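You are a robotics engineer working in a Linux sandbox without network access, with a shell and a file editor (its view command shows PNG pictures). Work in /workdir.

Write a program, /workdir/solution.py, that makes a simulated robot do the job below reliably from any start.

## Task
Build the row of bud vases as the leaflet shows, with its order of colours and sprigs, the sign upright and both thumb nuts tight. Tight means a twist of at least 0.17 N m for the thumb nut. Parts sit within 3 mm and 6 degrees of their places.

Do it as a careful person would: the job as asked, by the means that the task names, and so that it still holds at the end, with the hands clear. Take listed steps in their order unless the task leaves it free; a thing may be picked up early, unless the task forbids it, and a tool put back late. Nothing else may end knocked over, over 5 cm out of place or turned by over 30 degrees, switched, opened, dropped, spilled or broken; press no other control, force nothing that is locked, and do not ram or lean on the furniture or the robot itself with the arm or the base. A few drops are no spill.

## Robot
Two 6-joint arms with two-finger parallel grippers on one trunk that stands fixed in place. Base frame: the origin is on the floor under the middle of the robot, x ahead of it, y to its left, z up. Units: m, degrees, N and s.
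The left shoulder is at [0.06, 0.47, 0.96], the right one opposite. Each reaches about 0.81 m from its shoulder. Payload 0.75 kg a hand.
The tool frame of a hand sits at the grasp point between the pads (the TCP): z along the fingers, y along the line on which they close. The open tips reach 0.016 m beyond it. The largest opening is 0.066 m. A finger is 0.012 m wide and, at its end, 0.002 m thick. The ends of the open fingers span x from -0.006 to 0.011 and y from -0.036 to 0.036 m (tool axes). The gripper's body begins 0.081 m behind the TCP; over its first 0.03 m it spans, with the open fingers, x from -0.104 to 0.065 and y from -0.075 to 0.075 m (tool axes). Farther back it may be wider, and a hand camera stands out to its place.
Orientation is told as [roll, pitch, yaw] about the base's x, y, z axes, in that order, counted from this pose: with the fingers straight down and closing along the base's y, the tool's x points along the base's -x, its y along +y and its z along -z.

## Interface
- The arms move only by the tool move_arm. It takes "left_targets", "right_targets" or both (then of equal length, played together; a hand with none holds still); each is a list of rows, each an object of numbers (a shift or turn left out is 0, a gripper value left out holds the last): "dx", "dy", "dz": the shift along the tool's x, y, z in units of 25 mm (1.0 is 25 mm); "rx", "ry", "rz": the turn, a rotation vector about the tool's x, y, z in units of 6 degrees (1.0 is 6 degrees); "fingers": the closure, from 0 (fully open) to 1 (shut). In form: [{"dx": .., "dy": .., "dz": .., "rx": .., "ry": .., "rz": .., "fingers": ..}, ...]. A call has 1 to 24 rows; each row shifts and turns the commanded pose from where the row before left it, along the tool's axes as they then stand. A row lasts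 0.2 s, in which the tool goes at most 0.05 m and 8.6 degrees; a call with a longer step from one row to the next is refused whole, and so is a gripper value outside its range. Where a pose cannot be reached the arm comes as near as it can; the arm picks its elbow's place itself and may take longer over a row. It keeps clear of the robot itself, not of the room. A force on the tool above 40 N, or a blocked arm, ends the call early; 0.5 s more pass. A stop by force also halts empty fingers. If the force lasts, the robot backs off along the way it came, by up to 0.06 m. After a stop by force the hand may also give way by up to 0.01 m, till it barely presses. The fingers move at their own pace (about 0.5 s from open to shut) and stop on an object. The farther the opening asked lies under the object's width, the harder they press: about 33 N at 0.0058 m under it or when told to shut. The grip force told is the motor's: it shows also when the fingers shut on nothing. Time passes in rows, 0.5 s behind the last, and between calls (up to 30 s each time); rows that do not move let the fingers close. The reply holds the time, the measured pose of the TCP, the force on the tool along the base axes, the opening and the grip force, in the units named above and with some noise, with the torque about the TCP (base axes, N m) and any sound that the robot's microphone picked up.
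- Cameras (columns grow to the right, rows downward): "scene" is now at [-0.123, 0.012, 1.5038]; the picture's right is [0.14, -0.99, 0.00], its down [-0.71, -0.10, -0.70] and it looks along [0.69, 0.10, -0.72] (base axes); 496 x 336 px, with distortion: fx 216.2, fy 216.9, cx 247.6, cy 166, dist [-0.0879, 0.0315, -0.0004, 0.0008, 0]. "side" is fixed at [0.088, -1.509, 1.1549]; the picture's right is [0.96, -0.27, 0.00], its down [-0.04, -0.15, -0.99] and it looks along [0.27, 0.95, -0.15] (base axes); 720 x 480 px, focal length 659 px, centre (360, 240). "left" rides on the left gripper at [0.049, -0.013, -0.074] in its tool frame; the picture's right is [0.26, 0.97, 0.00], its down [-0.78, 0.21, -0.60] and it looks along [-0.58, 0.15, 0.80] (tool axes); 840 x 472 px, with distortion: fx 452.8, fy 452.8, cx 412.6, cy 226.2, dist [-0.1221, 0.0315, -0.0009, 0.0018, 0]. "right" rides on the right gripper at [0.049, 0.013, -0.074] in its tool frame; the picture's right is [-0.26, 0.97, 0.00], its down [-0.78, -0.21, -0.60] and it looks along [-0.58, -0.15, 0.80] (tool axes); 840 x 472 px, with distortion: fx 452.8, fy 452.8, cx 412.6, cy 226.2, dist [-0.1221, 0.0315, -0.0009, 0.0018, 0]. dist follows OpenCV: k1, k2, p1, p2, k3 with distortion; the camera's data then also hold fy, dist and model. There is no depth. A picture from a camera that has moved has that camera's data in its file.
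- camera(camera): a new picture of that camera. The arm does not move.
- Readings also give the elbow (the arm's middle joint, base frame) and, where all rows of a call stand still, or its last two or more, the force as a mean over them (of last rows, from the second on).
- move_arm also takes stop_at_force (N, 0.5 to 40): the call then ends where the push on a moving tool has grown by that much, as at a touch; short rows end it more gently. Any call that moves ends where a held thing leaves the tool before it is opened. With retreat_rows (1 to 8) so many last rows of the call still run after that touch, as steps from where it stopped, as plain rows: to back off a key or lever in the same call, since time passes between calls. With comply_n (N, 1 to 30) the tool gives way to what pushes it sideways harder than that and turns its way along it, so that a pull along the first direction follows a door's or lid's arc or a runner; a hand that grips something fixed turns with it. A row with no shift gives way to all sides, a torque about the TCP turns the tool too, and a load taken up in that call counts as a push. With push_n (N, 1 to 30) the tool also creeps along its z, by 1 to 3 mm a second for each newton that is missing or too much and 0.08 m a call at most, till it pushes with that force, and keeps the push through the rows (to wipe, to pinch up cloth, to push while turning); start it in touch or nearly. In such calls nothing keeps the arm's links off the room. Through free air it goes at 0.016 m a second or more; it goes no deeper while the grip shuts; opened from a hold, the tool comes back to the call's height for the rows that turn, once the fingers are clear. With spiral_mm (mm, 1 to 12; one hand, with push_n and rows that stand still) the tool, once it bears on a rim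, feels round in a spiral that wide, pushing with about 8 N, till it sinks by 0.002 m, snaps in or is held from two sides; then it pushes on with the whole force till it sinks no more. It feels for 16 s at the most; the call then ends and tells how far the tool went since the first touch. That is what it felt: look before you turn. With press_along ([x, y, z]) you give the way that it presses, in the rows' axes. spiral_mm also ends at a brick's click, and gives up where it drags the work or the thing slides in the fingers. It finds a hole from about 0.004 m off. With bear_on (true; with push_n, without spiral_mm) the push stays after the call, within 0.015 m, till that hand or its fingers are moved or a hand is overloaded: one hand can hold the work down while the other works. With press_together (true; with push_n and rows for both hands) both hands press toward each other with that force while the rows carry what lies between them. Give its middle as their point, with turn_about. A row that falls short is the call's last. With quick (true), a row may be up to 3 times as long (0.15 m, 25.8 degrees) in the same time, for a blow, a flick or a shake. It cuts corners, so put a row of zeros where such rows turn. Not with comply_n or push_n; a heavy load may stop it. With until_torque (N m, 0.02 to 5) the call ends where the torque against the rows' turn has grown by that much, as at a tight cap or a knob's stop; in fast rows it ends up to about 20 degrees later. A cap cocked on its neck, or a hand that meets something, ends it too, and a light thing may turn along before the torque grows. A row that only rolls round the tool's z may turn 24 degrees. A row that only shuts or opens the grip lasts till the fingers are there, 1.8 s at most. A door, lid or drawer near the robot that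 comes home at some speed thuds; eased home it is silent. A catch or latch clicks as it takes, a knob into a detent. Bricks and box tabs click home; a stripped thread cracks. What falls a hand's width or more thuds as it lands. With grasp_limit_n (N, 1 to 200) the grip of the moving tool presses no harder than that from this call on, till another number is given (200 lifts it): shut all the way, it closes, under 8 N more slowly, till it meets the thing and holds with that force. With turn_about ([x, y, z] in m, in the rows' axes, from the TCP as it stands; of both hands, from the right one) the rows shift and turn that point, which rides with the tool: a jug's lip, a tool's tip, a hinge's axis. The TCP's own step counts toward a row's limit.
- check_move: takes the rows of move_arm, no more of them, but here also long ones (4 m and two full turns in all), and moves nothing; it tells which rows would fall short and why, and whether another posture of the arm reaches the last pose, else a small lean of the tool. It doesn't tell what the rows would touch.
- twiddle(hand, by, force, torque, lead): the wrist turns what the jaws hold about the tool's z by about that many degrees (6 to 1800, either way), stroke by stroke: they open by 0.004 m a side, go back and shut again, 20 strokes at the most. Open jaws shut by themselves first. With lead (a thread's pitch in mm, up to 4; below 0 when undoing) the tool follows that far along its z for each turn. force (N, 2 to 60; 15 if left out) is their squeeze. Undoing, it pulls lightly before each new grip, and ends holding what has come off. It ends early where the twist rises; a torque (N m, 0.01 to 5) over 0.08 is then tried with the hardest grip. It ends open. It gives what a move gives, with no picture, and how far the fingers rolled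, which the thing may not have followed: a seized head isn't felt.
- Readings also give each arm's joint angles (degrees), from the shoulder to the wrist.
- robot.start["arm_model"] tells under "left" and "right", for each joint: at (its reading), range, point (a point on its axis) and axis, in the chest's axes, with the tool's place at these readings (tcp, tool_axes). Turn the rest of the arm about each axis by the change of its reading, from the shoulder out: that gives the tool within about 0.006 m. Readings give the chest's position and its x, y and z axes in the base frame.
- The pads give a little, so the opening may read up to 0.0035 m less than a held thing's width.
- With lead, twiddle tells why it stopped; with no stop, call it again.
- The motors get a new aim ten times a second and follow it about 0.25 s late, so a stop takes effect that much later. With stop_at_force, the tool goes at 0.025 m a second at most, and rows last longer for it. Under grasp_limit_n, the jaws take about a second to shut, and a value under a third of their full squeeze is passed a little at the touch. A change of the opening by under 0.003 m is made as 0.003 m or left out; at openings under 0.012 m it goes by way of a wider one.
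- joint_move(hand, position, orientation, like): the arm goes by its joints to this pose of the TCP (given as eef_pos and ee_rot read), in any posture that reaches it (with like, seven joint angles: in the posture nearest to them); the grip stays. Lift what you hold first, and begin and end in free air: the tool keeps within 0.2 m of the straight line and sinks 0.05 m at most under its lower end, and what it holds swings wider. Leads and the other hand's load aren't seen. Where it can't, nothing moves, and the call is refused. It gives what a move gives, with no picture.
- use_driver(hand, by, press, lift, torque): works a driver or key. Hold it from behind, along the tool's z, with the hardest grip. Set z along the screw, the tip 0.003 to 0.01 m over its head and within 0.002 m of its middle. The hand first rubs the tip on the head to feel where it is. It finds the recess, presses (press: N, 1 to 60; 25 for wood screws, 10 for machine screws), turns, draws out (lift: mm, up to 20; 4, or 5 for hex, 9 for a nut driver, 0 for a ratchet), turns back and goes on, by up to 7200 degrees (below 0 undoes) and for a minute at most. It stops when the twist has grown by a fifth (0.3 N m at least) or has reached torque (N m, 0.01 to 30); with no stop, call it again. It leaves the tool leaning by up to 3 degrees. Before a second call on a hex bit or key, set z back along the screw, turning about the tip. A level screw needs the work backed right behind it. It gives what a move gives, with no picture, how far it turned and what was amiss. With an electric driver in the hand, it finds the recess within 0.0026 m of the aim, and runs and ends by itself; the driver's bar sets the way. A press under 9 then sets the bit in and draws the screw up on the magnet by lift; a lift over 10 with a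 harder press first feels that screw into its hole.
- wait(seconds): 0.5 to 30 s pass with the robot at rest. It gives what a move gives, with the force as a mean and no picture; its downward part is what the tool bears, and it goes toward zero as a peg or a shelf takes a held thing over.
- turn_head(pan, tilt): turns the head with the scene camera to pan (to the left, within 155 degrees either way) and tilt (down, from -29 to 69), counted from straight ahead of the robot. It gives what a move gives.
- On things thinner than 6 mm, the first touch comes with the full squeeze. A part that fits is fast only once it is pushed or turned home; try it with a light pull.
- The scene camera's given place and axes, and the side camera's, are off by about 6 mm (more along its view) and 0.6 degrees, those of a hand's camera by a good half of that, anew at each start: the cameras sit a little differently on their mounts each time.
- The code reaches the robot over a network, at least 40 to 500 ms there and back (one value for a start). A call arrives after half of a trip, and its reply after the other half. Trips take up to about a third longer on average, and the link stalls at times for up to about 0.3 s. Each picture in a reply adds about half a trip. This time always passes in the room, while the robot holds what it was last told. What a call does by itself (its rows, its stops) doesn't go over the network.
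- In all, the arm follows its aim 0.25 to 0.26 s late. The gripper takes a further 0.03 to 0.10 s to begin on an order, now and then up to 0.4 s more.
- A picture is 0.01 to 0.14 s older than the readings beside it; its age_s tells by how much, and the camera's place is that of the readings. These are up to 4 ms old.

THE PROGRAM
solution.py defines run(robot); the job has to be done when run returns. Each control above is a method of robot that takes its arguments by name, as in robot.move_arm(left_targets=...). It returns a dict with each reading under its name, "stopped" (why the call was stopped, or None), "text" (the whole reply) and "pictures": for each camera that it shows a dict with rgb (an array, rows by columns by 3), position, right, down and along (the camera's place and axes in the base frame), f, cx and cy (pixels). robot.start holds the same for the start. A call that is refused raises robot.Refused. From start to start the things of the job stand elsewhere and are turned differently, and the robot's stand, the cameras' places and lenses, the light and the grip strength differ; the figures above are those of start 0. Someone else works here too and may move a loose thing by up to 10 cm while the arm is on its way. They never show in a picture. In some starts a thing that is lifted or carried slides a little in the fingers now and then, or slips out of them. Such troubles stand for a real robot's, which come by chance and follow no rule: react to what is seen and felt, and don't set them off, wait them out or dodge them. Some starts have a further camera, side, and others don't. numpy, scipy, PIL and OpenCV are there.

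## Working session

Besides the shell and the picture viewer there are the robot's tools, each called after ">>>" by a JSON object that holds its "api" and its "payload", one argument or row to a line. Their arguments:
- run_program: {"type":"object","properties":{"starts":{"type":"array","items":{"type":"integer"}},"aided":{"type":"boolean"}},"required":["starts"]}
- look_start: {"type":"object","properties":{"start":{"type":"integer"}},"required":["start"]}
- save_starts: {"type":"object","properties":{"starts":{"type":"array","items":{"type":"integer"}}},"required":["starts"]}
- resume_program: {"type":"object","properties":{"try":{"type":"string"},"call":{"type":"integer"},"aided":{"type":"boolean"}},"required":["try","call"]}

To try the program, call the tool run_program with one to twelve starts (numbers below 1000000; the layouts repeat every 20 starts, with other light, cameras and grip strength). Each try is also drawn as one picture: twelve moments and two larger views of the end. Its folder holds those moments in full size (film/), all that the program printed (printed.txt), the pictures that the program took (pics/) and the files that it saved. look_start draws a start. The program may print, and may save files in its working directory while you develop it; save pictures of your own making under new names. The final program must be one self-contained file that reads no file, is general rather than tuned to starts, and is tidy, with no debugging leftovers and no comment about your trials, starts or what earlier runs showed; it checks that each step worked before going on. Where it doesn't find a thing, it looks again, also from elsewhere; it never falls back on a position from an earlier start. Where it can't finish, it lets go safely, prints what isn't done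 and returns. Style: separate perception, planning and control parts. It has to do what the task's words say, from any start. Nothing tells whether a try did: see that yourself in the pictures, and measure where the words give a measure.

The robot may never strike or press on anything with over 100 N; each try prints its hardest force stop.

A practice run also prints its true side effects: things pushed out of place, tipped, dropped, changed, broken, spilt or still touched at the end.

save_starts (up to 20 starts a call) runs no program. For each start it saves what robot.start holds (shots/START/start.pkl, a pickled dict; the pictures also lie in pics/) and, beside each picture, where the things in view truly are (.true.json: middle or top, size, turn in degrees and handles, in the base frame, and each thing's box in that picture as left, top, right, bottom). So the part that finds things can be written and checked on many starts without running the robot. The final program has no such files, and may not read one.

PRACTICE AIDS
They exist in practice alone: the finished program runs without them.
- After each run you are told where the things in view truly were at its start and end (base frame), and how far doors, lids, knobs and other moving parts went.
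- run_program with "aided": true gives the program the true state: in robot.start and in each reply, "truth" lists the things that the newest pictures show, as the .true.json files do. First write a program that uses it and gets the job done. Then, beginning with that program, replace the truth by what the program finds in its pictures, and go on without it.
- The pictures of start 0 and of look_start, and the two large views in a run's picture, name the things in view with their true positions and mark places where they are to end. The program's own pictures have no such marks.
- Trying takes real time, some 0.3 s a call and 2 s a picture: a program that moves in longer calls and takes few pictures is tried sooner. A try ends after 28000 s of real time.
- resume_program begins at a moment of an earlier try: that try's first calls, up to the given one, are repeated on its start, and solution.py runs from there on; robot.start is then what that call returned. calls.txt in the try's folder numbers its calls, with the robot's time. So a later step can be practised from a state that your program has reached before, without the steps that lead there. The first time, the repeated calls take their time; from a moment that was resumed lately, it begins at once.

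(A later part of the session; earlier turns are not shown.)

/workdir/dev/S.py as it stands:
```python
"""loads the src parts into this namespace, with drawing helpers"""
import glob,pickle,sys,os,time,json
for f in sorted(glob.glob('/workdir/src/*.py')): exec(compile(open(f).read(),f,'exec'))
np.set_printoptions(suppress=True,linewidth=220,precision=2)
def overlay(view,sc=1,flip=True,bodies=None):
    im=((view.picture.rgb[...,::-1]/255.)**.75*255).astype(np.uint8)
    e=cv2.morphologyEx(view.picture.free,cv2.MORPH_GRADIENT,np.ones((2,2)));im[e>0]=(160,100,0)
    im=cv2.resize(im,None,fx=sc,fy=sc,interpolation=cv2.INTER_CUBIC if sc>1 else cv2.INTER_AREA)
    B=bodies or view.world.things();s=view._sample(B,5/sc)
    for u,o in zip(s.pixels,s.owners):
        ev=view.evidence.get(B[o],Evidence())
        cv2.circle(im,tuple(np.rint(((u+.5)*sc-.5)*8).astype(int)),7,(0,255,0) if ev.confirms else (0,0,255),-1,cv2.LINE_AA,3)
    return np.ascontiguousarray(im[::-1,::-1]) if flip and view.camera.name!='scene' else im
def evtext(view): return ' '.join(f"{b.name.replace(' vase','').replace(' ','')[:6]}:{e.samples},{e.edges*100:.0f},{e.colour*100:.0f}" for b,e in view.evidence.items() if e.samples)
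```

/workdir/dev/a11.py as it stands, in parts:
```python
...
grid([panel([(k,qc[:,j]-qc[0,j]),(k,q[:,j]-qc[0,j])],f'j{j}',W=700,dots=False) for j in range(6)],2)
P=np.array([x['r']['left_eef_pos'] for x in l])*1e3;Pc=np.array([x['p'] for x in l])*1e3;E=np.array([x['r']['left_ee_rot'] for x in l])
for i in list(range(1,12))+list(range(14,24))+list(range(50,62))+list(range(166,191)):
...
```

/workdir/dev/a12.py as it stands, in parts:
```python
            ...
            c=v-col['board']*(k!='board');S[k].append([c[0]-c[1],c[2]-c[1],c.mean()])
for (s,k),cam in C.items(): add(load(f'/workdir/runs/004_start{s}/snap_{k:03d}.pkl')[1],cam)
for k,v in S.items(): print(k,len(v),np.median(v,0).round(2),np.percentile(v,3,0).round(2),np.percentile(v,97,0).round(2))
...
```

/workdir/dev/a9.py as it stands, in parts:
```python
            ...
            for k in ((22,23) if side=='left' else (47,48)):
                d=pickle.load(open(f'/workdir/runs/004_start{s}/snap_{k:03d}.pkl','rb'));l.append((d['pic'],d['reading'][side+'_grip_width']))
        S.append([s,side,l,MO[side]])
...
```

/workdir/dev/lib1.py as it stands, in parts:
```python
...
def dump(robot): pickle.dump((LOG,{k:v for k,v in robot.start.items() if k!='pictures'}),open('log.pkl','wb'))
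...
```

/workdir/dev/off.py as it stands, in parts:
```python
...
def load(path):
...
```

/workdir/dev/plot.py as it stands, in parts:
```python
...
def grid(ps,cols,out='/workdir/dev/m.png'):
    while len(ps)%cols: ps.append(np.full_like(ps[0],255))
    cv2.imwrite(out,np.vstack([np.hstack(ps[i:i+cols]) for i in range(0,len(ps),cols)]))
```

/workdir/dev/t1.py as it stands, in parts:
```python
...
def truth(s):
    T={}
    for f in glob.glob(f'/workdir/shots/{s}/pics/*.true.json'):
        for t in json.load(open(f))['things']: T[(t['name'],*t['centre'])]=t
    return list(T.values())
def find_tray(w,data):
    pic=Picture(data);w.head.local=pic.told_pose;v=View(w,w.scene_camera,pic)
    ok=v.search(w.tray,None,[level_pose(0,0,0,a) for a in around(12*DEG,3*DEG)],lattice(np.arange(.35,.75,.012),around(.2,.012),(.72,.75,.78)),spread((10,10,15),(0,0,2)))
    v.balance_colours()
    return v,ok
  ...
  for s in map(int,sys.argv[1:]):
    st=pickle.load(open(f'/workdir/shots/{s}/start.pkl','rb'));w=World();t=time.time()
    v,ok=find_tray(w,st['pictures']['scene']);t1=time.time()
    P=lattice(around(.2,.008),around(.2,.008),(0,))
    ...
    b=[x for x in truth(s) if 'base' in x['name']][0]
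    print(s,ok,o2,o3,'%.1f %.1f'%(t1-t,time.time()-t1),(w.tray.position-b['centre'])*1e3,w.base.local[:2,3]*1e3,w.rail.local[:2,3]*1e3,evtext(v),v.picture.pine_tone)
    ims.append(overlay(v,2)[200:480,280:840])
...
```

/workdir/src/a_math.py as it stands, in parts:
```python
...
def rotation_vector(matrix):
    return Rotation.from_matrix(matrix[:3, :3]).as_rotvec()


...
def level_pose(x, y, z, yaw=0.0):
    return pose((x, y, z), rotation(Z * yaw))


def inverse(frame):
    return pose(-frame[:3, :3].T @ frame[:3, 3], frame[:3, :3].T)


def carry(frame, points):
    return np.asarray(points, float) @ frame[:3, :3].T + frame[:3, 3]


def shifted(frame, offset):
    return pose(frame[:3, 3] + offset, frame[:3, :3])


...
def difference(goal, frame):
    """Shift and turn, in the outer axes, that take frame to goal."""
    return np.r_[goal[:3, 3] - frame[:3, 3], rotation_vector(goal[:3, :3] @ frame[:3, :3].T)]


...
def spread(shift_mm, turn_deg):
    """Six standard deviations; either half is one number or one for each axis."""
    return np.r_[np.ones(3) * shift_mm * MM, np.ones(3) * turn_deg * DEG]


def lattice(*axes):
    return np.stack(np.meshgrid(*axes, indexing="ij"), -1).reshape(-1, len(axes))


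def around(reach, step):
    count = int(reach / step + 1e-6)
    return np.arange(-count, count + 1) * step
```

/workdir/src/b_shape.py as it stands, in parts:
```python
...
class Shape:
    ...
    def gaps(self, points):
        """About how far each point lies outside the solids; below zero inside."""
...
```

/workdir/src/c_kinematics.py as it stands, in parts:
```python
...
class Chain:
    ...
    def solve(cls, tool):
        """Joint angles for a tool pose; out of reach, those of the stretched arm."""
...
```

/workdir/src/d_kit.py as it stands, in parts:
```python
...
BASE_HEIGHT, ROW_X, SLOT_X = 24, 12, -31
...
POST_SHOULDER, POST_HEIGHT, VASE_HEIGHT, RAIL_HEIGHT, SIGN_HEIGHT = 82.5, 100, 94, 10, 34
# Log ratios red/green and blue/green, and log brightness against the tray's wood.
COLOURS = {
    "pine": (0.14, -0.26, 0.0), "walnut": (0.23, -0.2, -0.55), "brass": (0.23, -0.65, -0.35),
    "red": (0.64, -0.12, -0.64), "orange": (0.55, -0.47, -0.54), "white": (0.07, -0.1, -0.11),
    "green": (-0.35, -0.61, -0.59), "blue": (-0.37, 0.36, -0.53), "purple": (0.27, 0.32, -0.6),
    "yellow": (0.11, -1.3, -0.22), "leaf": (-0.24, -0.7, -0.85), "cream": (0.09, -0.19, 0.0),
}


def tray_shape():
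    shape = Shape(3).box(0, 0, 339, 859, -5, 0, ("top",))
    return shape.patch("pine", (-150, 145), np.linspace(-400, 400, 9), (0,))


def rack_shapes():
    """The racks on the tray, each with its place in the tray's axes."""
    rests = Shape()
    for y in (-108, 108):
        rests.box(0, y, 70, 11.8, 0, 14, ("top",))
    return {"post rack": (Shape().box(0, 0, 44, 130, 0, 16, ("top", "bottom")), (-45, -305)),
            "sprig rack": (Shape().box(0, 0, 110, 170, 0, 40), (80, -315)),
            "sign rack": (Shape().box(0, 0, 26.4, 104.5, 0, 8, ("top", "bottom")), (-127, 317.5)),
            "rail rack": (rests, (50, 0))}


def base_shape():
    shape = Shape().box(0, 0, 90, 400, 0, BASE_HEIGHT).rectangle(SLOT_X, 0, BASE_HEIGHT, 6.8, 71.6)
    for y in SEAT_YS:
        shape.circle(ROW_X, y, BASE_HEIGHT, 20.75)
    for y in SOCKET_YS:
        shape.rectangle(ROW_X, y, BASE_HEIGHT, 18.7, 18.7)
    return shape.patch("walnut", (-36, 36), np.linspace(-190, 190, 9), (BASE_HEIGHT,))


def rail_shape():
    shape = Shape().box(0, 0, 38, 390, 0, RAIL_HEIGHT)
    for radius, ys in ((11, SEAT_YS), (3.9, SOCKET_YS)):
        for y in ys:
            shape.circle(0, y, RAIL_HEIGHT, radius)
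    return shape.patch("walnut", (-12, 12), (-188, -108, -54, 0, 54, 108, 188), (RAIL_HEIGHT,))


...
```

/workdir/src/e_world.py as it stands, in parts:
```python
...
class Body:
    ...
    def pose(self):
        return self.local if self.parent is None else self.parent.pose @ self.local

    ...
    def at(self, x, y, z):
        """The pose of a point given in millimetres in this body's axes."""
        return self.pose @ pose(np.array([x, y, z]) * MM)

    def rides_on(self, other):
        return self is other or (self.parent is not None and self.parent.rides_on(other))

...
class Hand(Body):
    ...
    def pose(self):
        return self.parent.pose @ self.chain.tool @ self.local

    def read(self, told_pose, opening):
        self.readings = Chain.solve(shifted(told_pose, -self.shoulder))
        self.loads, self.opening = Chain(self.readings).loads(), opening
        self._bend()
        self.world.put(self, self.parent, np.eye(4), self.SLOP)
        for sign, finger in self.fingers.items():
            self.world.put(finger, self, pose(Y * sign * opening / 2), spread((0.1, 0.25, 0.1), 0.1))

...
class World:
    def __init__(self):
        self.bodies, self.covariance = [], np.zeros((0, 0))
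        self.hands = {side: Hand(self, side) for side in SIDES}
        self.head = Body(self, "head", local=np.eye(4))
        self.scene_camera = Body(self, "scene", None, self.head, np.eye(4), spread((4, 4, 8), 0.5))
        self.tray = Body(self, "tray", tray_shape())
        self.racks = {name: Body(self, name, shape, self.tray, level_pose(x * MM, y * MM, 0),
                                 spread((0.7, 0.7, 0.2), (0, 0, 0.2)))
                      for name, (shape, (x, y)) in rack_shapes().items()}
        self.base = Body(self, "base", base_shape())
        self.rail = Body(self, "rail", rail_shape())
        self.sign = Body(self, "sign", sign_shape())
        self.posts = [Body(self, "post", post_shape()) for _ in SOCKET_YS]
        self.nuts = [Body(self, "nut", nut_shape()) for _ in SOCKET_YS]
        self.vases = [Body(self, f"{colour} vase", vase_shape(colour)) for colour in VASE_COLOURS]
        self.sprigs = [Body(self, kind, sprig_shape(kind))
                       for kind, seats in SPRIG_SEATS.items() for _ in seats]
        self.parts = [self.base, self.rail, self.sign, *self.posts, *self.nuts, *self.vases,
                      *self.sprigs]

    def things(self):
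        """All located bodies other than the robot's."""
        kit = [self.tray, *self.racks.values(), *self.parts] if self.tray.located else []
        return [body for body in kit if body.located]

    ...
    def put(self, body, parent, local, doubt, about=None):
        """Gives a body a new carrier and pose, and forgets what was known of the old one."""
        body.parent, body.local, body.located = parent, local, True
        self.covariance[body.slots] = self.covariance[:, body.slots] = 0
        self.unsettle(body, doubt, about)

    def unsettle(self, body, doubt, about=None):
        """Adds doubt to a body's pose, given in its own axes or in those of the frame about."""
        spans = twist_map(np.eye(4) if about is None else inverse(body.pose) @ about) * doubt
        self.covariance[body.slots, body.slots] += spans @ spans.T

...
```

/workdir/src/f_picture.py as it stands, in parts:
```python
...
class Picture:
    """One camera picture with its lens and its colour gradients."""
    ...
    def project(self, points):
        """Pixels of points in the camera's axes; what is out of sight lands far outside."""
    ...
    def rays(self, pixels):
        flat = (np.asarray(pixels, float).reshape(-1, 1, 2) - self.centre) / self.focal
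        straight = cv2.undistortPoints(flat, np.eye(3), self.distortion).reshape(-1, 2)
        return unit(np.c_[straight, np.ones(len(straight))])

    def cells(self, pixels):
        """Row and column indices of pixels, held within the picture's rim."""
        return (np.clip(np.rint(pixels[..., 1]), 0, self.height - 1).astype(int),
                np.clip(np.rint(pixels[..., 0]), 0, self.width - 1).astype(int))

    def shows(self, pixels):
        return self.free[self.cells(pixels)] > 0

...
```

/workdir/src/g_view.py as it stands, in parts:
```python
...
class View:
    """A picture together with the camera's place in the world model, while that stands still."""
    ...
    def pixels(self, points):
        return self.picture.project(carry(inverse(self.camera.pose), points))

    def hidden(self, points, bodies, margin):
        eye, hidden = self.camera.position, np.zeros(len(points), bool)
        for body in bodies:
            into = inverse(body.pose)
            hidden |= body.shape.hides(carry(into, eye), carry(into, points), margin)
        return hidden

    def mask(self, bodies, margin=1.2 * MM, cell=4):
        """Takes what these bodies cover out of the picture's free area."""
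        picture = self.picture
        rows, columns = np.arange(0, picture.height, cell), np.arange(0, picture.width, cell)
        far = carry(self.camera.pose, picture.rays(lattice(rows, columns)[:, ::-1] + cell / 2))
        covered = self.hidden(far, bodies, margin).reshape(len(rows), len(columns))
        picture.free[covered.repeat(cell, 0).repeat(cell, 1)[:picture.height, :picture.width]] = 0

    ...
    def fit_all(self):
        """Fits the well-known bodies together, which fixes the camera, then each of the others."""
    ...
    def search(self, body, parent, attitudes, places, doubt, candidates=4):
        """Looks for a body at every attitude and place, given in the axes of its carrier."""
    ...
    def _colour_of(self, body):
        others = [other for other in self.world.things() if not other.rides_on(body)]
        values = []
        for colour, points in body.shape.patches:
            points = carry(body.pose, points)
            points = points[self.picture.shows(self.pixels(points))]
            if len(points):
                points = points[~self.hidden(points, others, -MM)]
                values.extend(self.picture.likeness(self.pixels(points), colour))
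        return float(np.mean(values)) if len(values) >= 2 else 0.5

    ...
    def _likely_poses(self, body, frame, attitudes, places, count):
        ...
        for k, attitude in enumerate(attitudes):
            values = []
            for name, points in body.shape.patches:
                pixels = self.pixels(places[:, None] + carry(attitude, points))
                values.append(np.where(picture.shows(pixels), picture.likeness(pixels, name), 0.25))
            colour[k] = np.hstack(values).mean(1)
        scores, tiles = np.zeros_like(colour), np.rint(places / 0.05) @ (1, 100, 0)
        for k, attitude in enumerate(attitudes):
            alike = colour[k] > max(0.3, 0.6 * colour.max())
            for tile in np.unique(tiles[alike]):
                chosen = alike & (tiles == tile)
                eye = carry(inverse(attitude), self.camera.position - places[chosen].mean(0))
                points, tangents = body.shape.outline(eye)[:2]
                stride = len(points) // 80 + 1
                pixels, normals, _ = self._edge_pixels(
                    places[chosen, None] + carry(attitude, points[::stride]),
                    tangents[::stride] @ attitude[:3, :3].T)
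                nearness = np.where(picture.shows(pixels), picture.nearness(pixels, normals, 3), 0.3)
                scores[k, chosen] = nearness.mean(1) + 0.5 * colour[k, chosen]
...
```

View /workdir/dev/m.png

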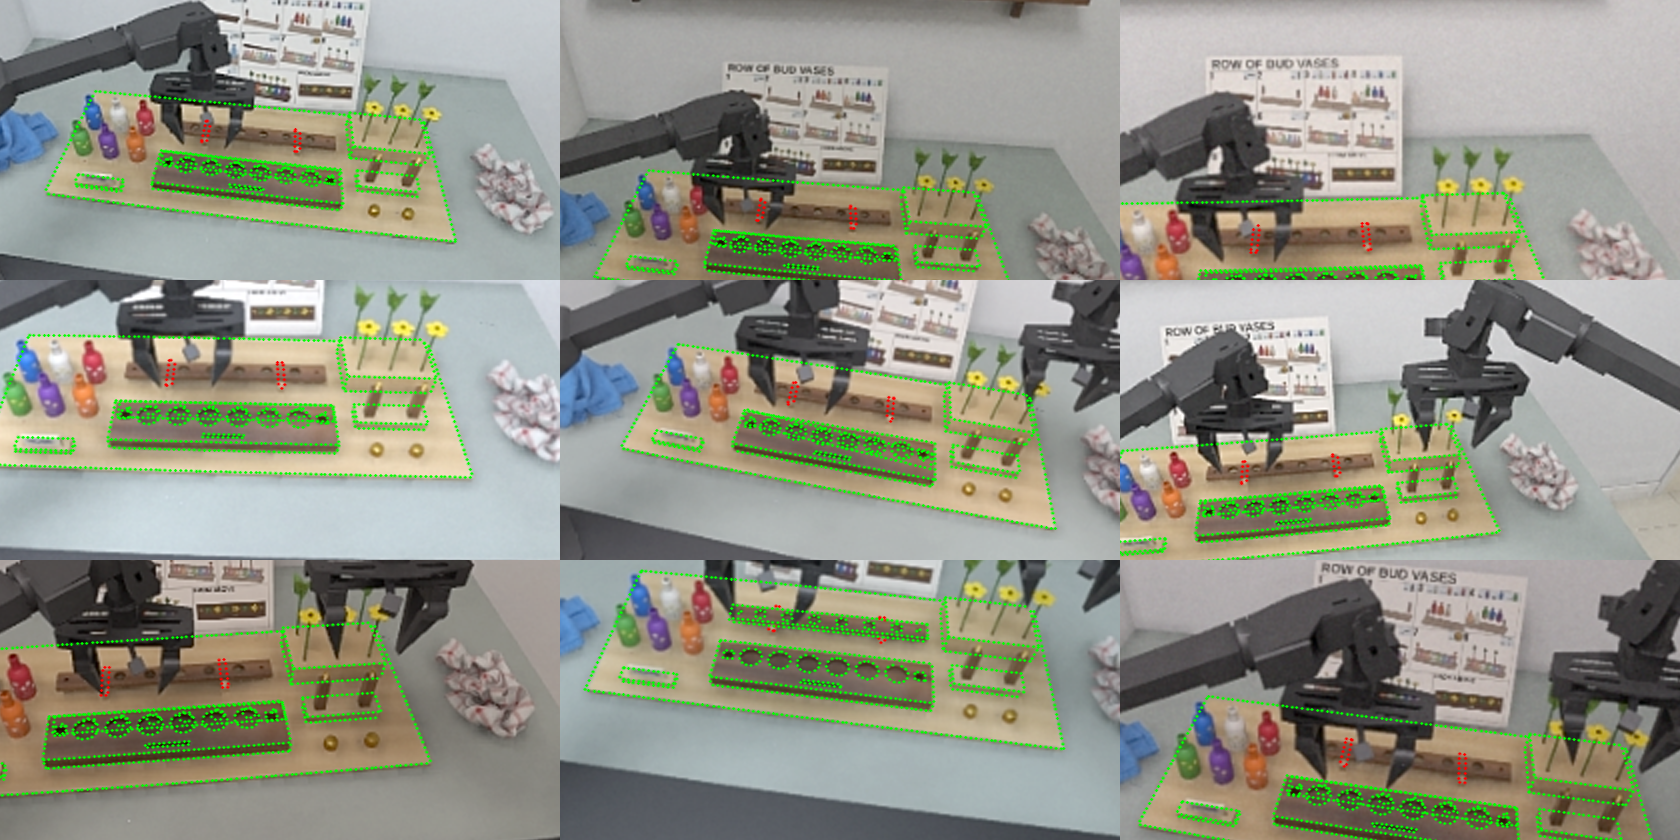

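```bash
cd /workdir/src; python3 - <<'E'
s=open('d_kit.py').read()
s=s.replace("(BASE_HEIGHT,))","(BASE_HEIGHT - 2,))").replace("(RAIL_HEIGHT,))","(RAIL_HEIGHT - 2,))")
open('d_kit.py','w').write(s)
s=open('e_world.py').read()
s=s.replace("spread((4, 4, 8), 0.5)","spread((6, 6, 15), 0.5)")
open('e_world.py','w').write(s)
E
cd ../dev; cat > t2.py <<'E'
from t1 import *
def rpy(e): return Rotation.from_euler('xyz',e,degrees=True).as_matrix()@FINGERS_DOWN
s=int(sys.argv[1]);R=f'/workdir/runs/004_start{s}/'
st=pickle.load(open(f'/workdir/shots/{s}/start.pkl','rb'));w=World()
v,ok=find_tray(w,pickle.load(open(R+'snap_000.pkl','rb'))['pic'])
P=lattice(around(.2,.008),around(.2,.008),(0,))
v.search(w.base,w.tray,[level_pose(0,0,0,a) for a in around(30*DEG,3*DEG)],P,spread((6,6,.1),(0,0,2)))
v.search(w.rail,w.tray,[level_pose(0,0,.014,a) for a in around(30*DEG,3*DEG)],P,spread((6,6,.1),(0,0,2)))
print(evtext(v))
for p,y in zip(w.posts,(40,-40)): w.put(p,w.racks['post rack'],pose(Y*y*MM),spread((.7,.7,.1),(1,1,2)))
w.put(w.sign,w.racks['sign rack'],np.eye(4),spread((1,1.5,.1),(.2,5,1)))
for p,(x,y) in zip(w.sprigs,lattice((35,-35),(60,0,-60))): w.put(p,w.racks['sprig rack'],pose((x*MM,y*MM,0)),spread((.8,.8,.1),(2.5,2.5,0)),w.racks['sprig rack'].at(x,y,25))
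ims=[];show=list(map(int,sys.argv[2:]))
for k in range(1,52):
    d=pickle.load(open(R+f'snap_{k:03d}.pkl','rb'));side=d['cam'];h=w.hands[side];t=time.time()
    mount=inverse(pose(st[side+'_eef_pos'],rpy(st[side+'_ee_rot'])))@Picture(st['pictures'][side]).told_pose
    pic=Picture(d['pic']);h.read(pic.told_pose@inverse(mount),d['reading'][side+'_grip_width']);v=View(w,h.camera,pic)
    before=inverse(w.base.pose)@h.pose
    if k in(1,2,3,27,28,29): v.fit(list(h.fingers.values()))
    v.mask(h.fingers.values());v.fit_all();t1=time.time()
    for b in w.vases+w.nuts:
        if not b.located and k in((1,2,3) if b in w.vases else (27,28,29)):
            v.search(b,w.tray,[np.eye(4)],lattice(around(.2,.003),around(.45,.003),(0,)),spread((3,3,.1),0))
    e=difference(inverse(w.base.pose)@h.pose,before)
    print(k,'%.1f %.1f'%(t1-t,time.time()-t1),(e[:3]*1e3).round(1),evtext(v) if k in show else '')
    if k in show: ims.append(overlay(v,.75))
for h in w.hands.values(): print(h.errors/DEG,h.camera.local[:3,3]*1e3)
tr=truth(s);b=[x for x in tr if 'base' in x['name']][0]
print(' '.join(f"{p.name[:3]}{((inverse(w.base.pose)@p.at(0,0,80*(p in w.sprigs)))[:2,3]*1e3).round(1)}" for p in w.parts))
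grid(ims,3)
E
python3 t2.py 1 1 2 3 7 12 25 27 29 33
```

```text
tray:114,76,90 postra:28,50,50 sprigr:44,54,50 signra:23,66,50 railra:14,17,50 base:137,78,83
1 0.7 2.3 [14.1  1.3  1.8] leftfi:165,86,50 leftfi:162,86,50 tray:156,83,71 signra:79,66,50 base:175,78,77 sign:69,73,71 orange:87,75,48 white:77,69,51 green:87,78,58 blue:76,78,37 purple:90,80,33
2 0.5 0.4 [-0.1 -0.9 -1.3] leftfi:165,85,50 leftfi:162,85,50 tray:117,68,57 signra:183,62,50 base:82,75,50 sign:124,59,87 orange:114,83,54 white:57,70,43 green:105,76,55 blue:75,83,25 purple:142,80,29
3 0.2 0.3 [-0.2 -0.3  0.2] leftfi:166,84,50 leftfi:162,84,50 tray:165,79,66 signra:190,60,50 railra:35,32,50 base:78,83,50 sign:113,25,82 orange:134,78,71 white:48,64,43 purple:140,86,35
4 0.1 0.0 [-0.5  0.6  0.1] 
5 0.1 0.0 [ 0.4 -0.3  0.8] 
6 0.2 0.0 [-0.4 -0.1 -0.2] 
7 0.1 0.0 [ 0.  -0.2  0.2] tray:122,87,97 base:28,88,50 white:138,84,70 blue:109,80,48
8 0.2 0.0 [0.2 0.  0.4] 
9 0.2 0.0 [ 0.  -0.3  0.2] 
10 0.2 0.0 [ 0.7 -0.1  0.4] 
11 0.2 0.0 [-0.1 -0.3  0.5] 
12 0.2 0.0 [ 0.3 -0.1  0.3] tray:91,76,48 sprigr:53,62,50 railra:39,39,50 base:767,81,60 moneyp:39,90,72
13 0.2 0.0 [0.2 0.1 0. ] 
14 0.1 0.0 [-0.  0. -0.] 
15 0.1 0.0 [-0.   0.  -0.1] 
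16 0.5 0.0 [-0.3  0.1  0.1] 
17 0.1 0.0 [0.5 0.8 0.4] 
18 0.2 0.0 [0.3 0.3 0.1] 
19 0.1 0.0 [ 0.   0.5 -0. ] 
20 0.2 0.0 [ 0.1  0.6 -0. ] 
21 0.1 0.0 [-0.   0.5 -0.1] 
22 0.2 0.0 [-0.2  0.1  0.1] 
23 0.2 0.0 [-0.1  0.2  0. ] 
24 0.2 0.0 [-0.1  0.1 -0.1] 
25 0.1 0.0 [ 0.  -0.   0.1] tray:146,88,96 signra:16,53,50 railra:39,31,50 base:403,86,78 white:1,0,50
26 0.1 0.0 [0. 0. 0.] 
27 1.3 0.6 [16.2 -1.7 -0. ] rightf:168,82,50 rightf:174,85,50 tray:93,85,81 postra:115,77,50 sprigr:175,72,50 base:172,78,89 post:42,63,79 post:61,73,74 moneyp:21,87,86 moneyp:12,60,56 moneyp:32,53,86 flower:56,84,86 flower:55,79,85 flower:54,86,87 nut:42,73,57 nut:41,70,55
28 0.7 0.0 [0.3 0.5 0.4] 
29 0.2 0.0 [ 0.5 -0.1  0. ] rightf:169,85,50 rightf:175,86,50 tray:94,87,93 postra:221,74,50 sprigr:59,71,50 base:30,64,50 post:54,85,72 post:69,76,73 nut:99,63,68 nut:59,65,50
30 0.2 0.0 [ 0.2  0.7 -0. ] 
31 0.2 0.0 [ 0.1  0.1 -0.1] 
32 0.2 0.0 [ 0.  -0.   0.3] 
33 0.2 0.0 [-0.1 -0.3 -0.1] tray:47,78,96 sprigr:128,69,50 railra:39,20,50 moneyp:68,85,89 moneyp:31,67,89 moneyp:29,83,72 flower:109,86,81 flower:114,79,88 flower:100,85,86
34 0.2 0.0 [0.1 0.3 0.1] 
35 0.2 0.0 [0.3 0.1 0.2] 
36 0.1 0.0 [-0.2  0.1 -0.4] 
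37 0.2 0.0 [0.1 0.  0.1] 
38 0.1 0.0 [-0.  -0.1 -0. ] 
39 0.1 0.0 [0.1 0.  0.2] 
40 0.1 0.0 [ 0.3 -0.  -0. ] 
41 0.1 0.0 [-0.5 -0.  -0. ] 
42 0.2 0.0 [-0.2 -0.   0. ] 
43 0.2 0.0 [-0.1  0.2 -0.2] 
44 0.1 0.0 [-0.5  0.1 -0.1] 
45 0.2 0.0 [-0.3  0.2 -0.1] 
46 0.2 0.0 [-0.4  0.2 -0.1] 
47 0.1 0.0 [-0.2  0.  -0.2] 
48 0.2 0.0 [-0.1 -0.  -0.1] 
49 0.1 0.0 [-0.2  0.2 -0. ] 
50 0.1 0.0 [-0.1  0.2 -0.1] 
51 0.1 0.0 [-0.1 -0.1 -0.1] 
[-0.62 -0.54 -0.22  1.81 -0.04 -0.41  0.   -0.01  0.02  0.08  0.18  0.  ] [ 48.78  -7.71 -71.37]
[ 1.09  0.44 -0.2  -3.76  0.58  0.42  0.   -0.    0.   -0.05 -0.01  0.  ] [ 47.29  12.08 -68.6 ]
bas[0. 0.] rai[-461.   -20.7] sig[-47.3 320.2] pos[  35.2 -265.3] pos[  34.6 -344.9] nut[ -40.  -270.1] nut[ -40.2 -340.2] red[-461.   -20.7] ora[ 40.  255.1] whi[125.  320.1] gre[ 40.  385.2] blu[125.3 385.2] pur[ 40.  320.2] mon[ 197.5 -252.7] mon[ 196.7 -312.1] mon[ 197.5 -372.7] flo[ 122.7 -252.6] flo[ 122.7 -312.6] flo[ 122.7 -372.7]
```

View /workdir/dev/m.png

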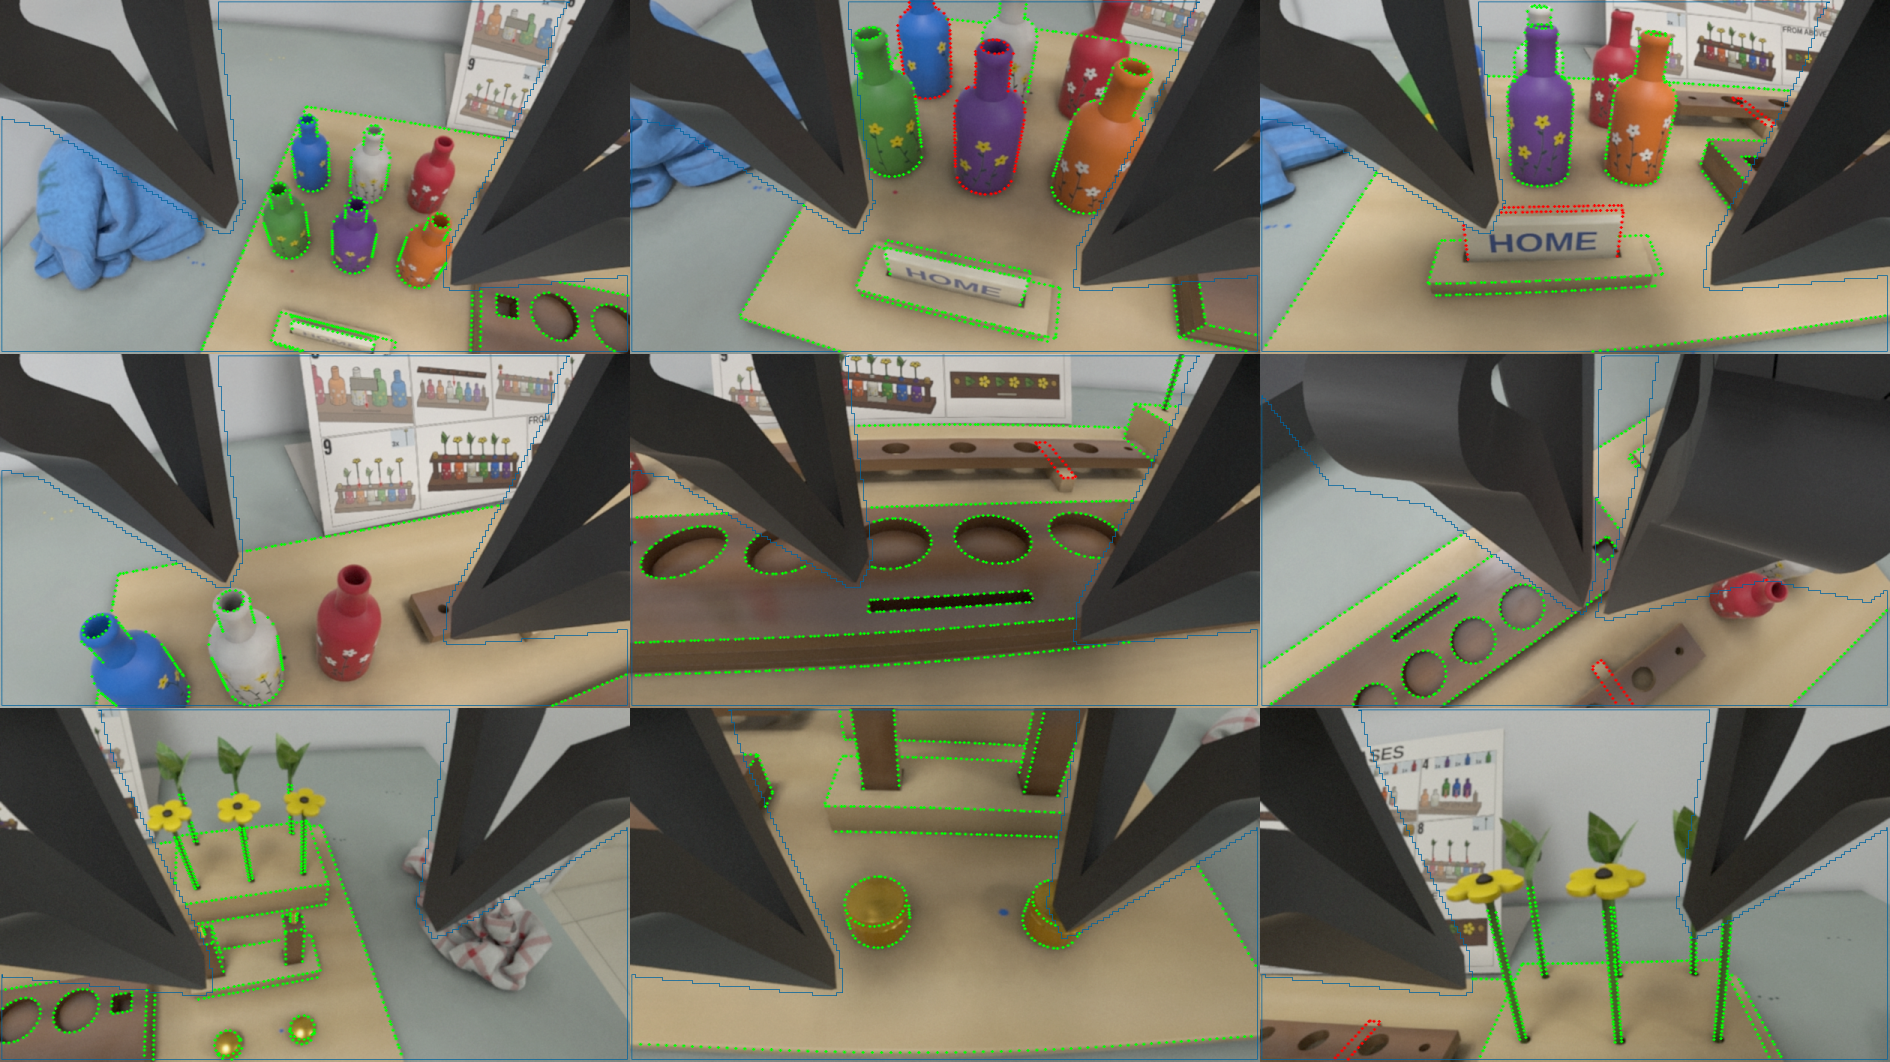

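```bash
cd /workdir/src; python3 - <<'E'
s=open('g_view.py').read()
a=s.index("        others = [other for other in self.world.things() if not other.rides_on(body)]\n        probes, poses")
s=s[:a]+'''        poses = []
        while len(poses) < count and scores.max() > 0:
            k, place = np.unravel_index(scores.argmax(), scores.shape)
            poses.append(shifted(attitudes[k], places[place]))
            scores[max(k - 1, 0):k + 2, np.linalg.norm(places - places[place], axis=1) < 8 * MM] = 0
        return poses

    def _vacant(self, body, attitude, places):
        probes = carry(attitude, np.vstack([points for _, points in body.shape.patches]))
        points = (places[:, None] + probes).reshape(-1, 3)
        inside = np.zeros(len(points), bool)
        for other in self.world.things():
            if not other.rides_on(body):
                inside |= other.shape.gaps(carry(inverse(other.pose), points)) < -MM
        return inside.reshape(-1, len(probes)).mean(1) < 0.2


'''
s=s.replace("""            alike = colour[k] > max(0.3, 0.6 * colour.max())
""","""            alike = colour[k] > max(0.3, 0.6 * colour.max())
            alike[alike] = self._vacant(body, attitude, places[alike])
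""")
open('g_view.py','w').write(s)
E
cd ../dev; python3 - <<'E'
s=open('t2.py').read()
s=s.replace("ims=[];show","COL={}\nif os.environ.get('K'):\n  for b,xy in zip(w.vases,[(125,255),(40,255),(125,320),(40,385),(125,385),(40,320)]): w.put(b,w.tray,pose((xy[0]*MM-.0797,xy[1]*MM,0)),spread((1,1,.1),0))\n  w.unsettle(w.sign,spread((0,0,2),0))\nims=[];show")
s=s.replace("    e=difference(inv","""    for b,ev in v.evidence.items():
        if ev.samples>20 and ev.edges>.5:
            for c,p in b.shape.patches:
                p=carry(b.pose,p);p=p[pic.shows(v.pixels(p))]
                if len(p)<2: continue
                p=p[~v.hidden(p,[o for o in w.things() if o is not b],-MM)]
                if len(p)<2: continue
                tt=np.median(pic.tones[pic.cells(v.pixels(p))],0)-pic.pine_tone;COL.setdefault((c,b.name),[]).append([*(tt[::2]-tt[1]+COLOURS['pine'][:2]),tt.mean()])
    e=difference(inv""")
s=s.replace("    print(k,'%.1f","    if k in show or np.abs(e[:3]).max()>.001: print(k,'%.1f")
s=s.replace("grid(ims,3)","print(w.sign.local[:3,3]*1e3,rotation_vector(w.sign.local)/DEG,[(r.local[:3,3]*1e3).round(1) for r in w.racks.values()])\nif os.environ.get('K'): pickle.dump(COL,open(f'col{s}.pkl','wb'))\nif ims: grid(ims,3)")
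open('t2.py','w').write(s)
E
for s in 1 5 8; do K=1 python3 t2.py $s; done; python3 - <<'E'
import pickle,numpy as np
np.set_printoptions(suppress=True,precision=2)
C=[pickle.load(open(f'col{s}.pkl','rb')) for s in(1,5,8)]
for k in C[0]: print(k,[np.median(c[k],0) for c in C if k in c],np.std(sum((c.get(k,[]) for c in C),[]),0))
E
```

```text
tray:114,76,90 postra:28,50,50 sprigr:44,54,50 signra:23,66,50 railra:14,17,50 base:137,78,83 rail:88,64,81
1 1.2 0.0 [13.4  1.1 -0.2] 
2 0.6 0.0 [ 0.3 -1.  -0.7] 
27 1.2 0.6 [17.9 -0.6  1.2] 
[-0.52 -0.64 -0.16  1.82 -0.02 -0.42  0.   -0.    0.01  0.08  0.2   0.  ] [ 48.72  -7.75 -71.34]
[ 1.2   0.47 -0.22 -3.76  0.61  0.42  0.   -0.   -0.   -0.04 -0.    0.  ] [ 47.24  12.08 -68.53]
bas[0. 0.] rai[130.   -0.1] sig[-48.8 319.9] pos[  35.1 -265.4] pos[  34.6 -344.9] nut[ -40.1 -270.1] nut[ -40.2 -340.1] red[125.1 255.1] ora[ 40.  255.1] whi[125.  320.1] gre[ 40.  385.2] blu[125.2 385.2] pur[ 40.  320.2] mon[ 197.5 -252.8] mon[ 196.7 -312.2] mon[ 197.5 -372.8] flo[ 122.7 -252.7] flo[ 122.7 -312.7] flo[ 122.7 -372.7]
[-2.    2.12 -3.41] [-0.07 14.02  0.  ] [array([ -44.9, -305. ,   -0.2]), array([  80.2, -315. ,    0. ]), array([-126.4,  318. ,   -0.1]), array([50.2,  0.1, -0.2])]
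tray:114,76,87 postra:28,61,50 sprigr:44,53,50 signra:23,50,50 railra:14,19,50 base:138,80,87 rail:88,67,86
1 1.0 0.0 [ 8.9  5.1 -7.1] 
2 0.6 0.0 [ 1.5 -0.2 -0.7] 
27 1.3 0.6 [-1.8  7.   1.9] 
28 0.8 0.0 [-0.6 -1.7 -0.3] 
[-0.63  0.04 -0.06  3.33  2.46 -1.7   0.    0.   -0.    0.02 -0.05  0.  ] [ 47.85 -14.45 -73.3 ]
[-0.98  0.54  0.12  4.83 -1.81 -1.85  0.    0.01 -0.03 -0.04 -0.1   0.  ] [ 51.07  11.84 -71.22]
bas[0. 0.] rai[130.   -0.1] sig[-47.8 318.8] pos[  35.1 -265.5] pos[  34.6 -345. ] nut[ -40.1 -270.2] nut[ -40.1 -340.4] red[125.1 255.1] ora[ 40.1 255.1] whi[125.  320.1] gre[ 40.  385.2] blu[125.2 385.3] pur[ 40.  320.2] mon[ 197.7 -252.8] mon[ 197.5 -312.8] mon[ 197.3 -372.8] flo[ 122.7 -252.7] flo[ 122.7 -312.7] flo[ 122.5 -372.6]
[-0.94  0.78  2.23] [-0.03 -7.05  0.04] [array([ -44.9, -305. ,   -0. ]), array([  80.3, -315. ,    0.1]), array([-126.5,  318.2,   -0.3]), array([50.1,  0.2, -0.2])]
tray:146,79,88 postra:35,54,50 sprigr:56,61,50 signra:28,72,50 railra:17,21,50 base:175,79,91 rail:112,66,86
1 1.3 0.0 [-12.5   4.6   0.5] 
2 0.6 0.0 [-0.7  0.5 -1.5] 
27 1.2 0.6 [ 2.3 -0.1  0.9] 
[ 0.13  0.12 -0.45 -0.69 -1.45  0.54  0.    0.01 -0.    0.05  0.05  0.  ] [ 44.28 -14.37 -71.91]
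[-0.21 -0.03  0.12  0.42  1.44  2.33  0.   -0.01  0.   -0.04  0.    0.  ] [ 52.05  12.37 -75.45]
bas[0. 0.] rai[130.   -0.1] sig[-48.1 320. ] pos[  34.9 -265.4] pos[  34.9 -345. ] nut[ -40.1 -340.3] nut[ -39.9 -270.1] red[125.1 255. ] ora[ 40.1 255.1] whi[125.1 320.1] gre[ 40.1 385.2] blu[125.3 385.1] pur[ 40.1 320.1] mon[ 197.6 -252.8] mon[ 195.4 -310.8] mon[ 197.4 -372.7] flo[ 122.7 -252.6] flo[ 122.7 -312.6] flo[ 122.7 -372.6]
[-1.39  2.08 -3.1 ] [-0.03 12.58 -0.08] [array([ -44.9, -305. ,   -0. ]), array([  80.3, -315. ,    0.1]), array([-126.4,  318.2,   -0.2]), array([50.2,  0.2, -0.2])]
('pine', 'tray') [array([ 0.14, -0.25,  0.08]), array([ 0.14, -0.26,  0.05]), array([ 0.14, -0.26,  0.07])] [0.01 0.02 0.05]
('red', 'red vase') [array([ 1.17,  0.14, -0.83]), array([ 1.18,  0.13, -0.86]), array([ 1.19,  0.14, -0.8 ])] [0.15 0.07 0.13]
('orange', 'orange vase') [array([ 0.71, -0.74, -0.61]), array([ 0.69, -0.78, -0.65]), array([ 0.7 , -0.78, -0.67])] [0.06 0.1  0.18]
('white', 'white vase') [array([ 0.03, -0.03,  0.07]), array([ 0.04, -0.04, -0.02]), array([ 0.03, -0.03,  0.01])] [0.02 0.05 0.12]
('green', 'green vase') [array([-0.54, -0.75, -0.64]), array([-0.53, -0.78, -0.71]), array([-0.53, -0.75, -0.77])] [0.08 0.08 0.12]
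('blue', 'blue vase') [array([-0.7 ,  0.63, -0.59]), array([-0.7 ,  0.62, -0.66]), array([-0.68,  0.64, -0.67])] [0.07 0.03 0.1 ]
('purple', 'purple vase') [array([ 0.46,  0.76, -0.64]), array([ 0.48,  0.72, -0.68]), array([ 0.48,  0.76, -0.7 ])] [0.04 0.09 0.23]
('walnut', 'base') [array([ 0.22, -0.12, -0.44]), array([ 0.22, -0.14, -0.47]), array([ 0.22, -0.13, -0.48])] [0.04 0.05 0.12]
('cream', 'sign') [array([ 0.1 , -0.19, -0.37]), array([ 0.09, -0.16, -0.11]), array([ 0.11, -0.19, -0.42])] [0.03 0.04 0.24]
('walnut', 'rail') [array([ 0.24, -0.17, -0.59]), array([ 0.24, -0.18, -0.6 ]), array([ 0.24, -0.16, -0.62])] [0.05 0.06 0.12]
('leaf', 'money plant') [array([-0.27, -0.66, -0.82]), array([-0.28, -0.72, -0.87]), array([-0.26, -0.7 , -0.86])] [0.05 0.12 0.14]
('walnut', 'post') [array([ 0.28, -0.34, -0.8 ]), array([ 0.28, -0.34, -0.82]), array([ 0.28, -0.33, -0.84])] [0.03 0.04 0.1 ]
('leaf', 'flower') [array([-0.23, -0.74, -0.9 ]), array([-0.26, -0.75, -0.94]), array([-0.27, -0.75, -0.93])] [0.08 0.11 0.13]
('yellow', 'flower') [array([ 0.13, -1.54, -0.35]), array([ 0.12, -1.47, -0.36]), array([ 0.12, -1.47, -0.36])] [0.01 0.14 0.13]
('brass', 'nut') [array([ 0.25, -0.98, -0.45]), array([ 0.24, -0.99, -0.5 ]), array([ 0.25, -0.97, -0.52])] [0.02 0.05 0.11]
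```

```bash
cd /workdir/src; python3 - <<'E'
s=open('d_kit.py').read()
a=s.index('COLOURS = {');b=s.index('def tray_shape')
s=s[:a]+'''COLOURS = {
    "pine": (0.14, -0.26, 0.0), "walnut": (0.24, -0.22, -0.62), "brass": (0.24, -0.9, -0.45),
    "red": (1.1, 0.12, -0.8), "orange": (0.69, -0.75, -0.62), "white": (0.04, -0.05, 0.0),
    "green": (-0.52, -0.74, -0.7), "blue": (-0.68, 0.62, -0.62), "purple": (0.46, 0.72, -0.66),
    "yellow": (0.12, -1.45, -0.33), "leaf": (-0.26, -0.72, -0.87), "cream": (0.09, -0.17, -0.15),
}


'''+s[b:]
s=s.replace("(-127, 317.5)","(-126.5, 318)")
open('d_kit.py','w').write(s)
E
cd ../dev; cat > t3.py <<'E'
from S import *
from plot import grid
C=pickle.load(open('C.pkl','rb'));ims=[]
for s in(1,5):
  for k in range(1,23):
    pic=Picture(pickle.load(open(f'/workdir/runs/004_start{s}/snap_{k:03d}.pkl','rb'))['pic']);c=carry(inverse(C[s,k]),(.41,.34,.762));u=pic.project(c)
    if 40<u[0]<800 and 20<u[1]<450 and c[2]<.33:
        r=.06*450/c[2];M=np.array([[-300/r,0,300+300/r*u[0]],[0,-300/r,170+300/r*u[1]]])
        im=cv2.warpAffine(pic.rgb[...,::-1],M,(600,340),flags=cv2.INTER_CUBIC);cv2.putText(im,f'{s} {k}',(5,15),0,.5,(0,0,255));ims.append(im)
grid(ims[:9],3)
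E
python3 t3.py
```

```text
(no output)
```

View /workdir/dev/m.png

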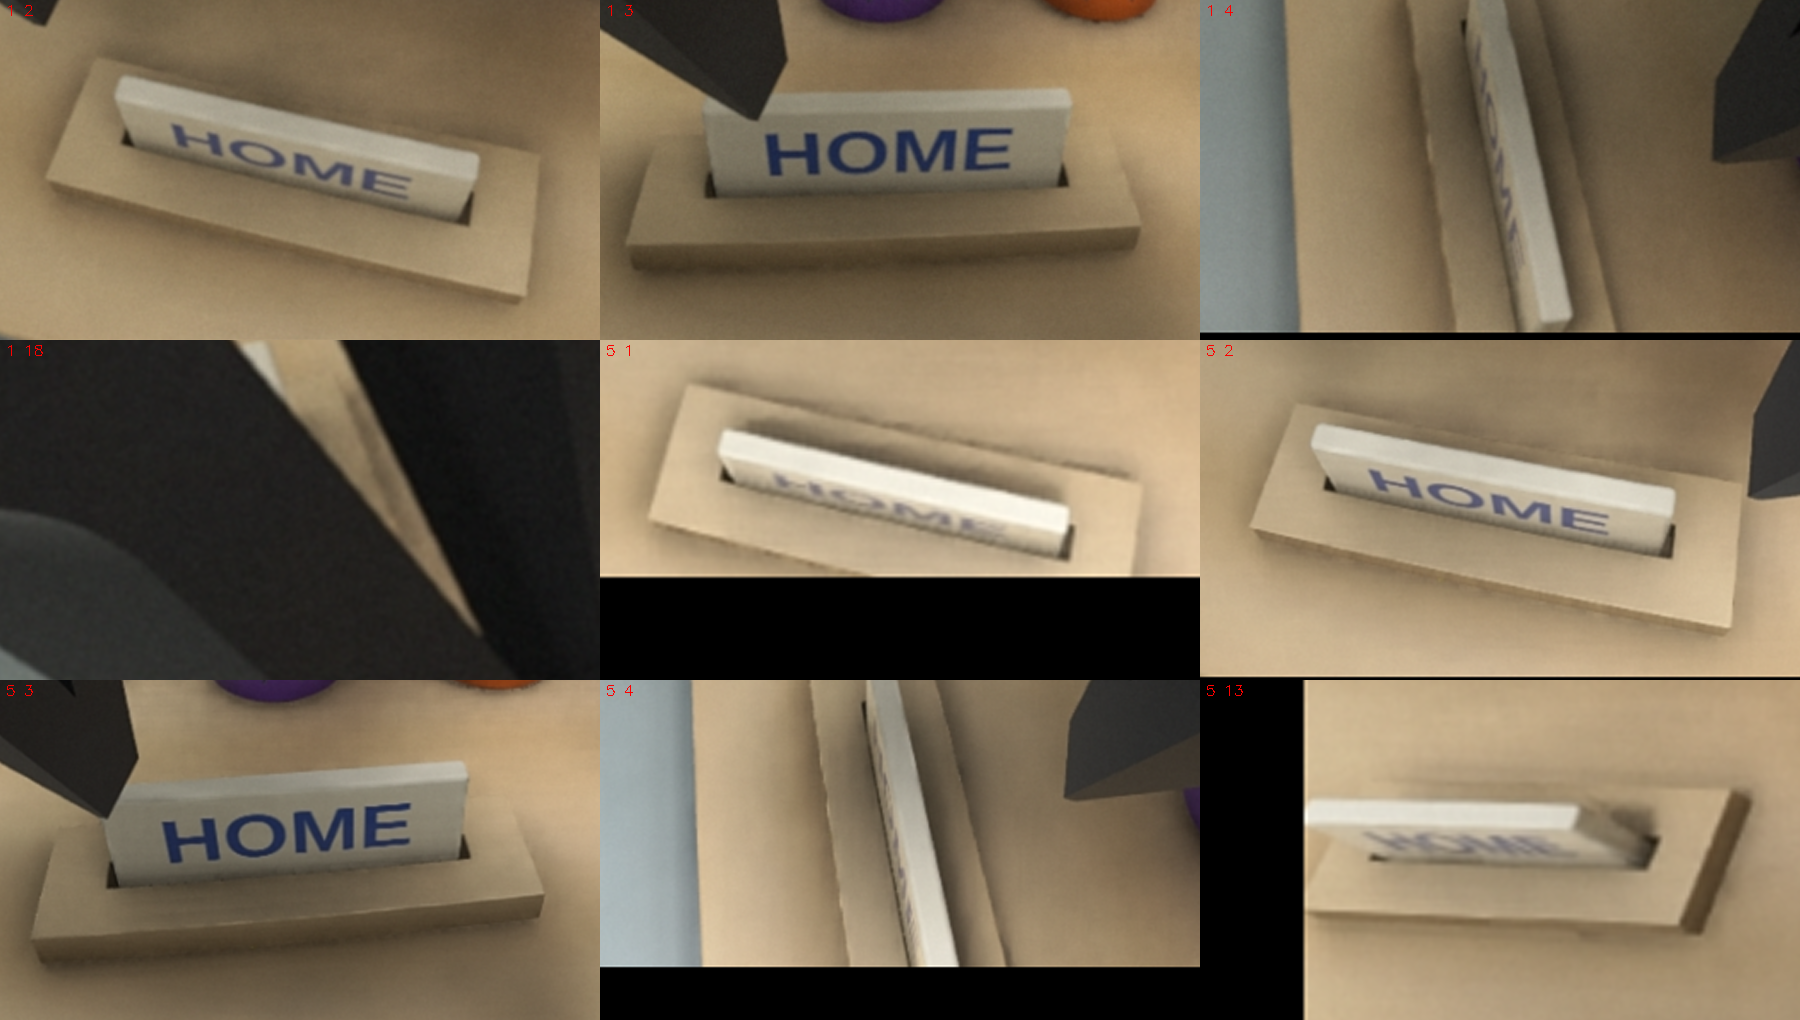

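```bash
cd /workdir/dev; cat > t4.py <<'E'
from S import *
C=pickle.load(open('C.pkl','rb'))
def tri(s,obs):
    A=0;b=0
    for k,(x,y) in obs.items():
        pic=Picture(pickle.load(open(f'/workdir/runs/004_start{s}/snap_{k:03d}.pkl','rb'))['pic']);c=carry(inverse(C[s,k]),(.41,.34,.762));u=pic.project(c);r=.06*450/c[2]
        d=C[s,k][:3,:3]@pic.rays(u-(np.array([x%600,y%340])-(300,170))*r/300)[0];M=np.eye(3)-np.outer(d,d);A=A+M;b=b+M@C[s,k][:3,3]
    return (np.linalg.solve(A,b)-(0,0,.749))*1e3
print('FR',tri(1,{2:(479,154),3:(1068,88),4:(1572,318)}),tri(5,{2:(1674,489),3:(464,762),13:(1580,804)}))
print('NR',tri(1,{2:(476,180),3:(1072,107),4:(1540,322)}),tri(5,{2:(1673,513),3:(467,779),13:(1577,830)}))
print('FL',tri(5,{2:(1318,424),1:(724,431)}),'NL',tri(5,{2:(1311,446),1:(718,454)}),tri(1,{2:(115,98),3:(704,114)}))
print('slot NL',tri(1,{2:(122,143),3:(704,198)}),'NR',tri(1,{2:(469,226),3:(1069,186)}))
E
python3 t4.py
```

```text
FR [414.41 307.09  29.73] [414.37 307.38  29.71]
NR [409.27 307.19  29.38] [410.09 307.19  28.4 ]
FL [413.73 376.07  30.75] NL [409.22 376.07  30.32] [409.3  376.16  29.5 ]
slot NL [408.51 378.68   7.89] NR [408.03 304.97   8.56]
```

```bash
cd /workdir/dev; head -8 t4.py > t5.py; cat >> t5.py <<'E'
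print('NL',tri(1,{2:(47,180),3:(627,245)}),tri(5,{2:(1251,527),3:(33,939),1:(650,519)}))
print('NR',tri(1,{2:(525,298),3:(1140,227)}),tri(5,{2:(1730,629),3:(544,895),13:(1680,924)}))
print('FR',tri(5,{2:(1737,500),13:(1731,789),1:(1142,484)}),'FL',tri(5,{2:(1298,404),1:(689,384)}))
E
python3 t5.py
```

```text
NL [396.62 390.92   8.53] [397.18 391.1    7.89]
NR [396.72 292.53   7.95] [397.18 292.3    7.44]
FR [425.77 292.62   6.86] FL [426.6  391.14   7.62]
```

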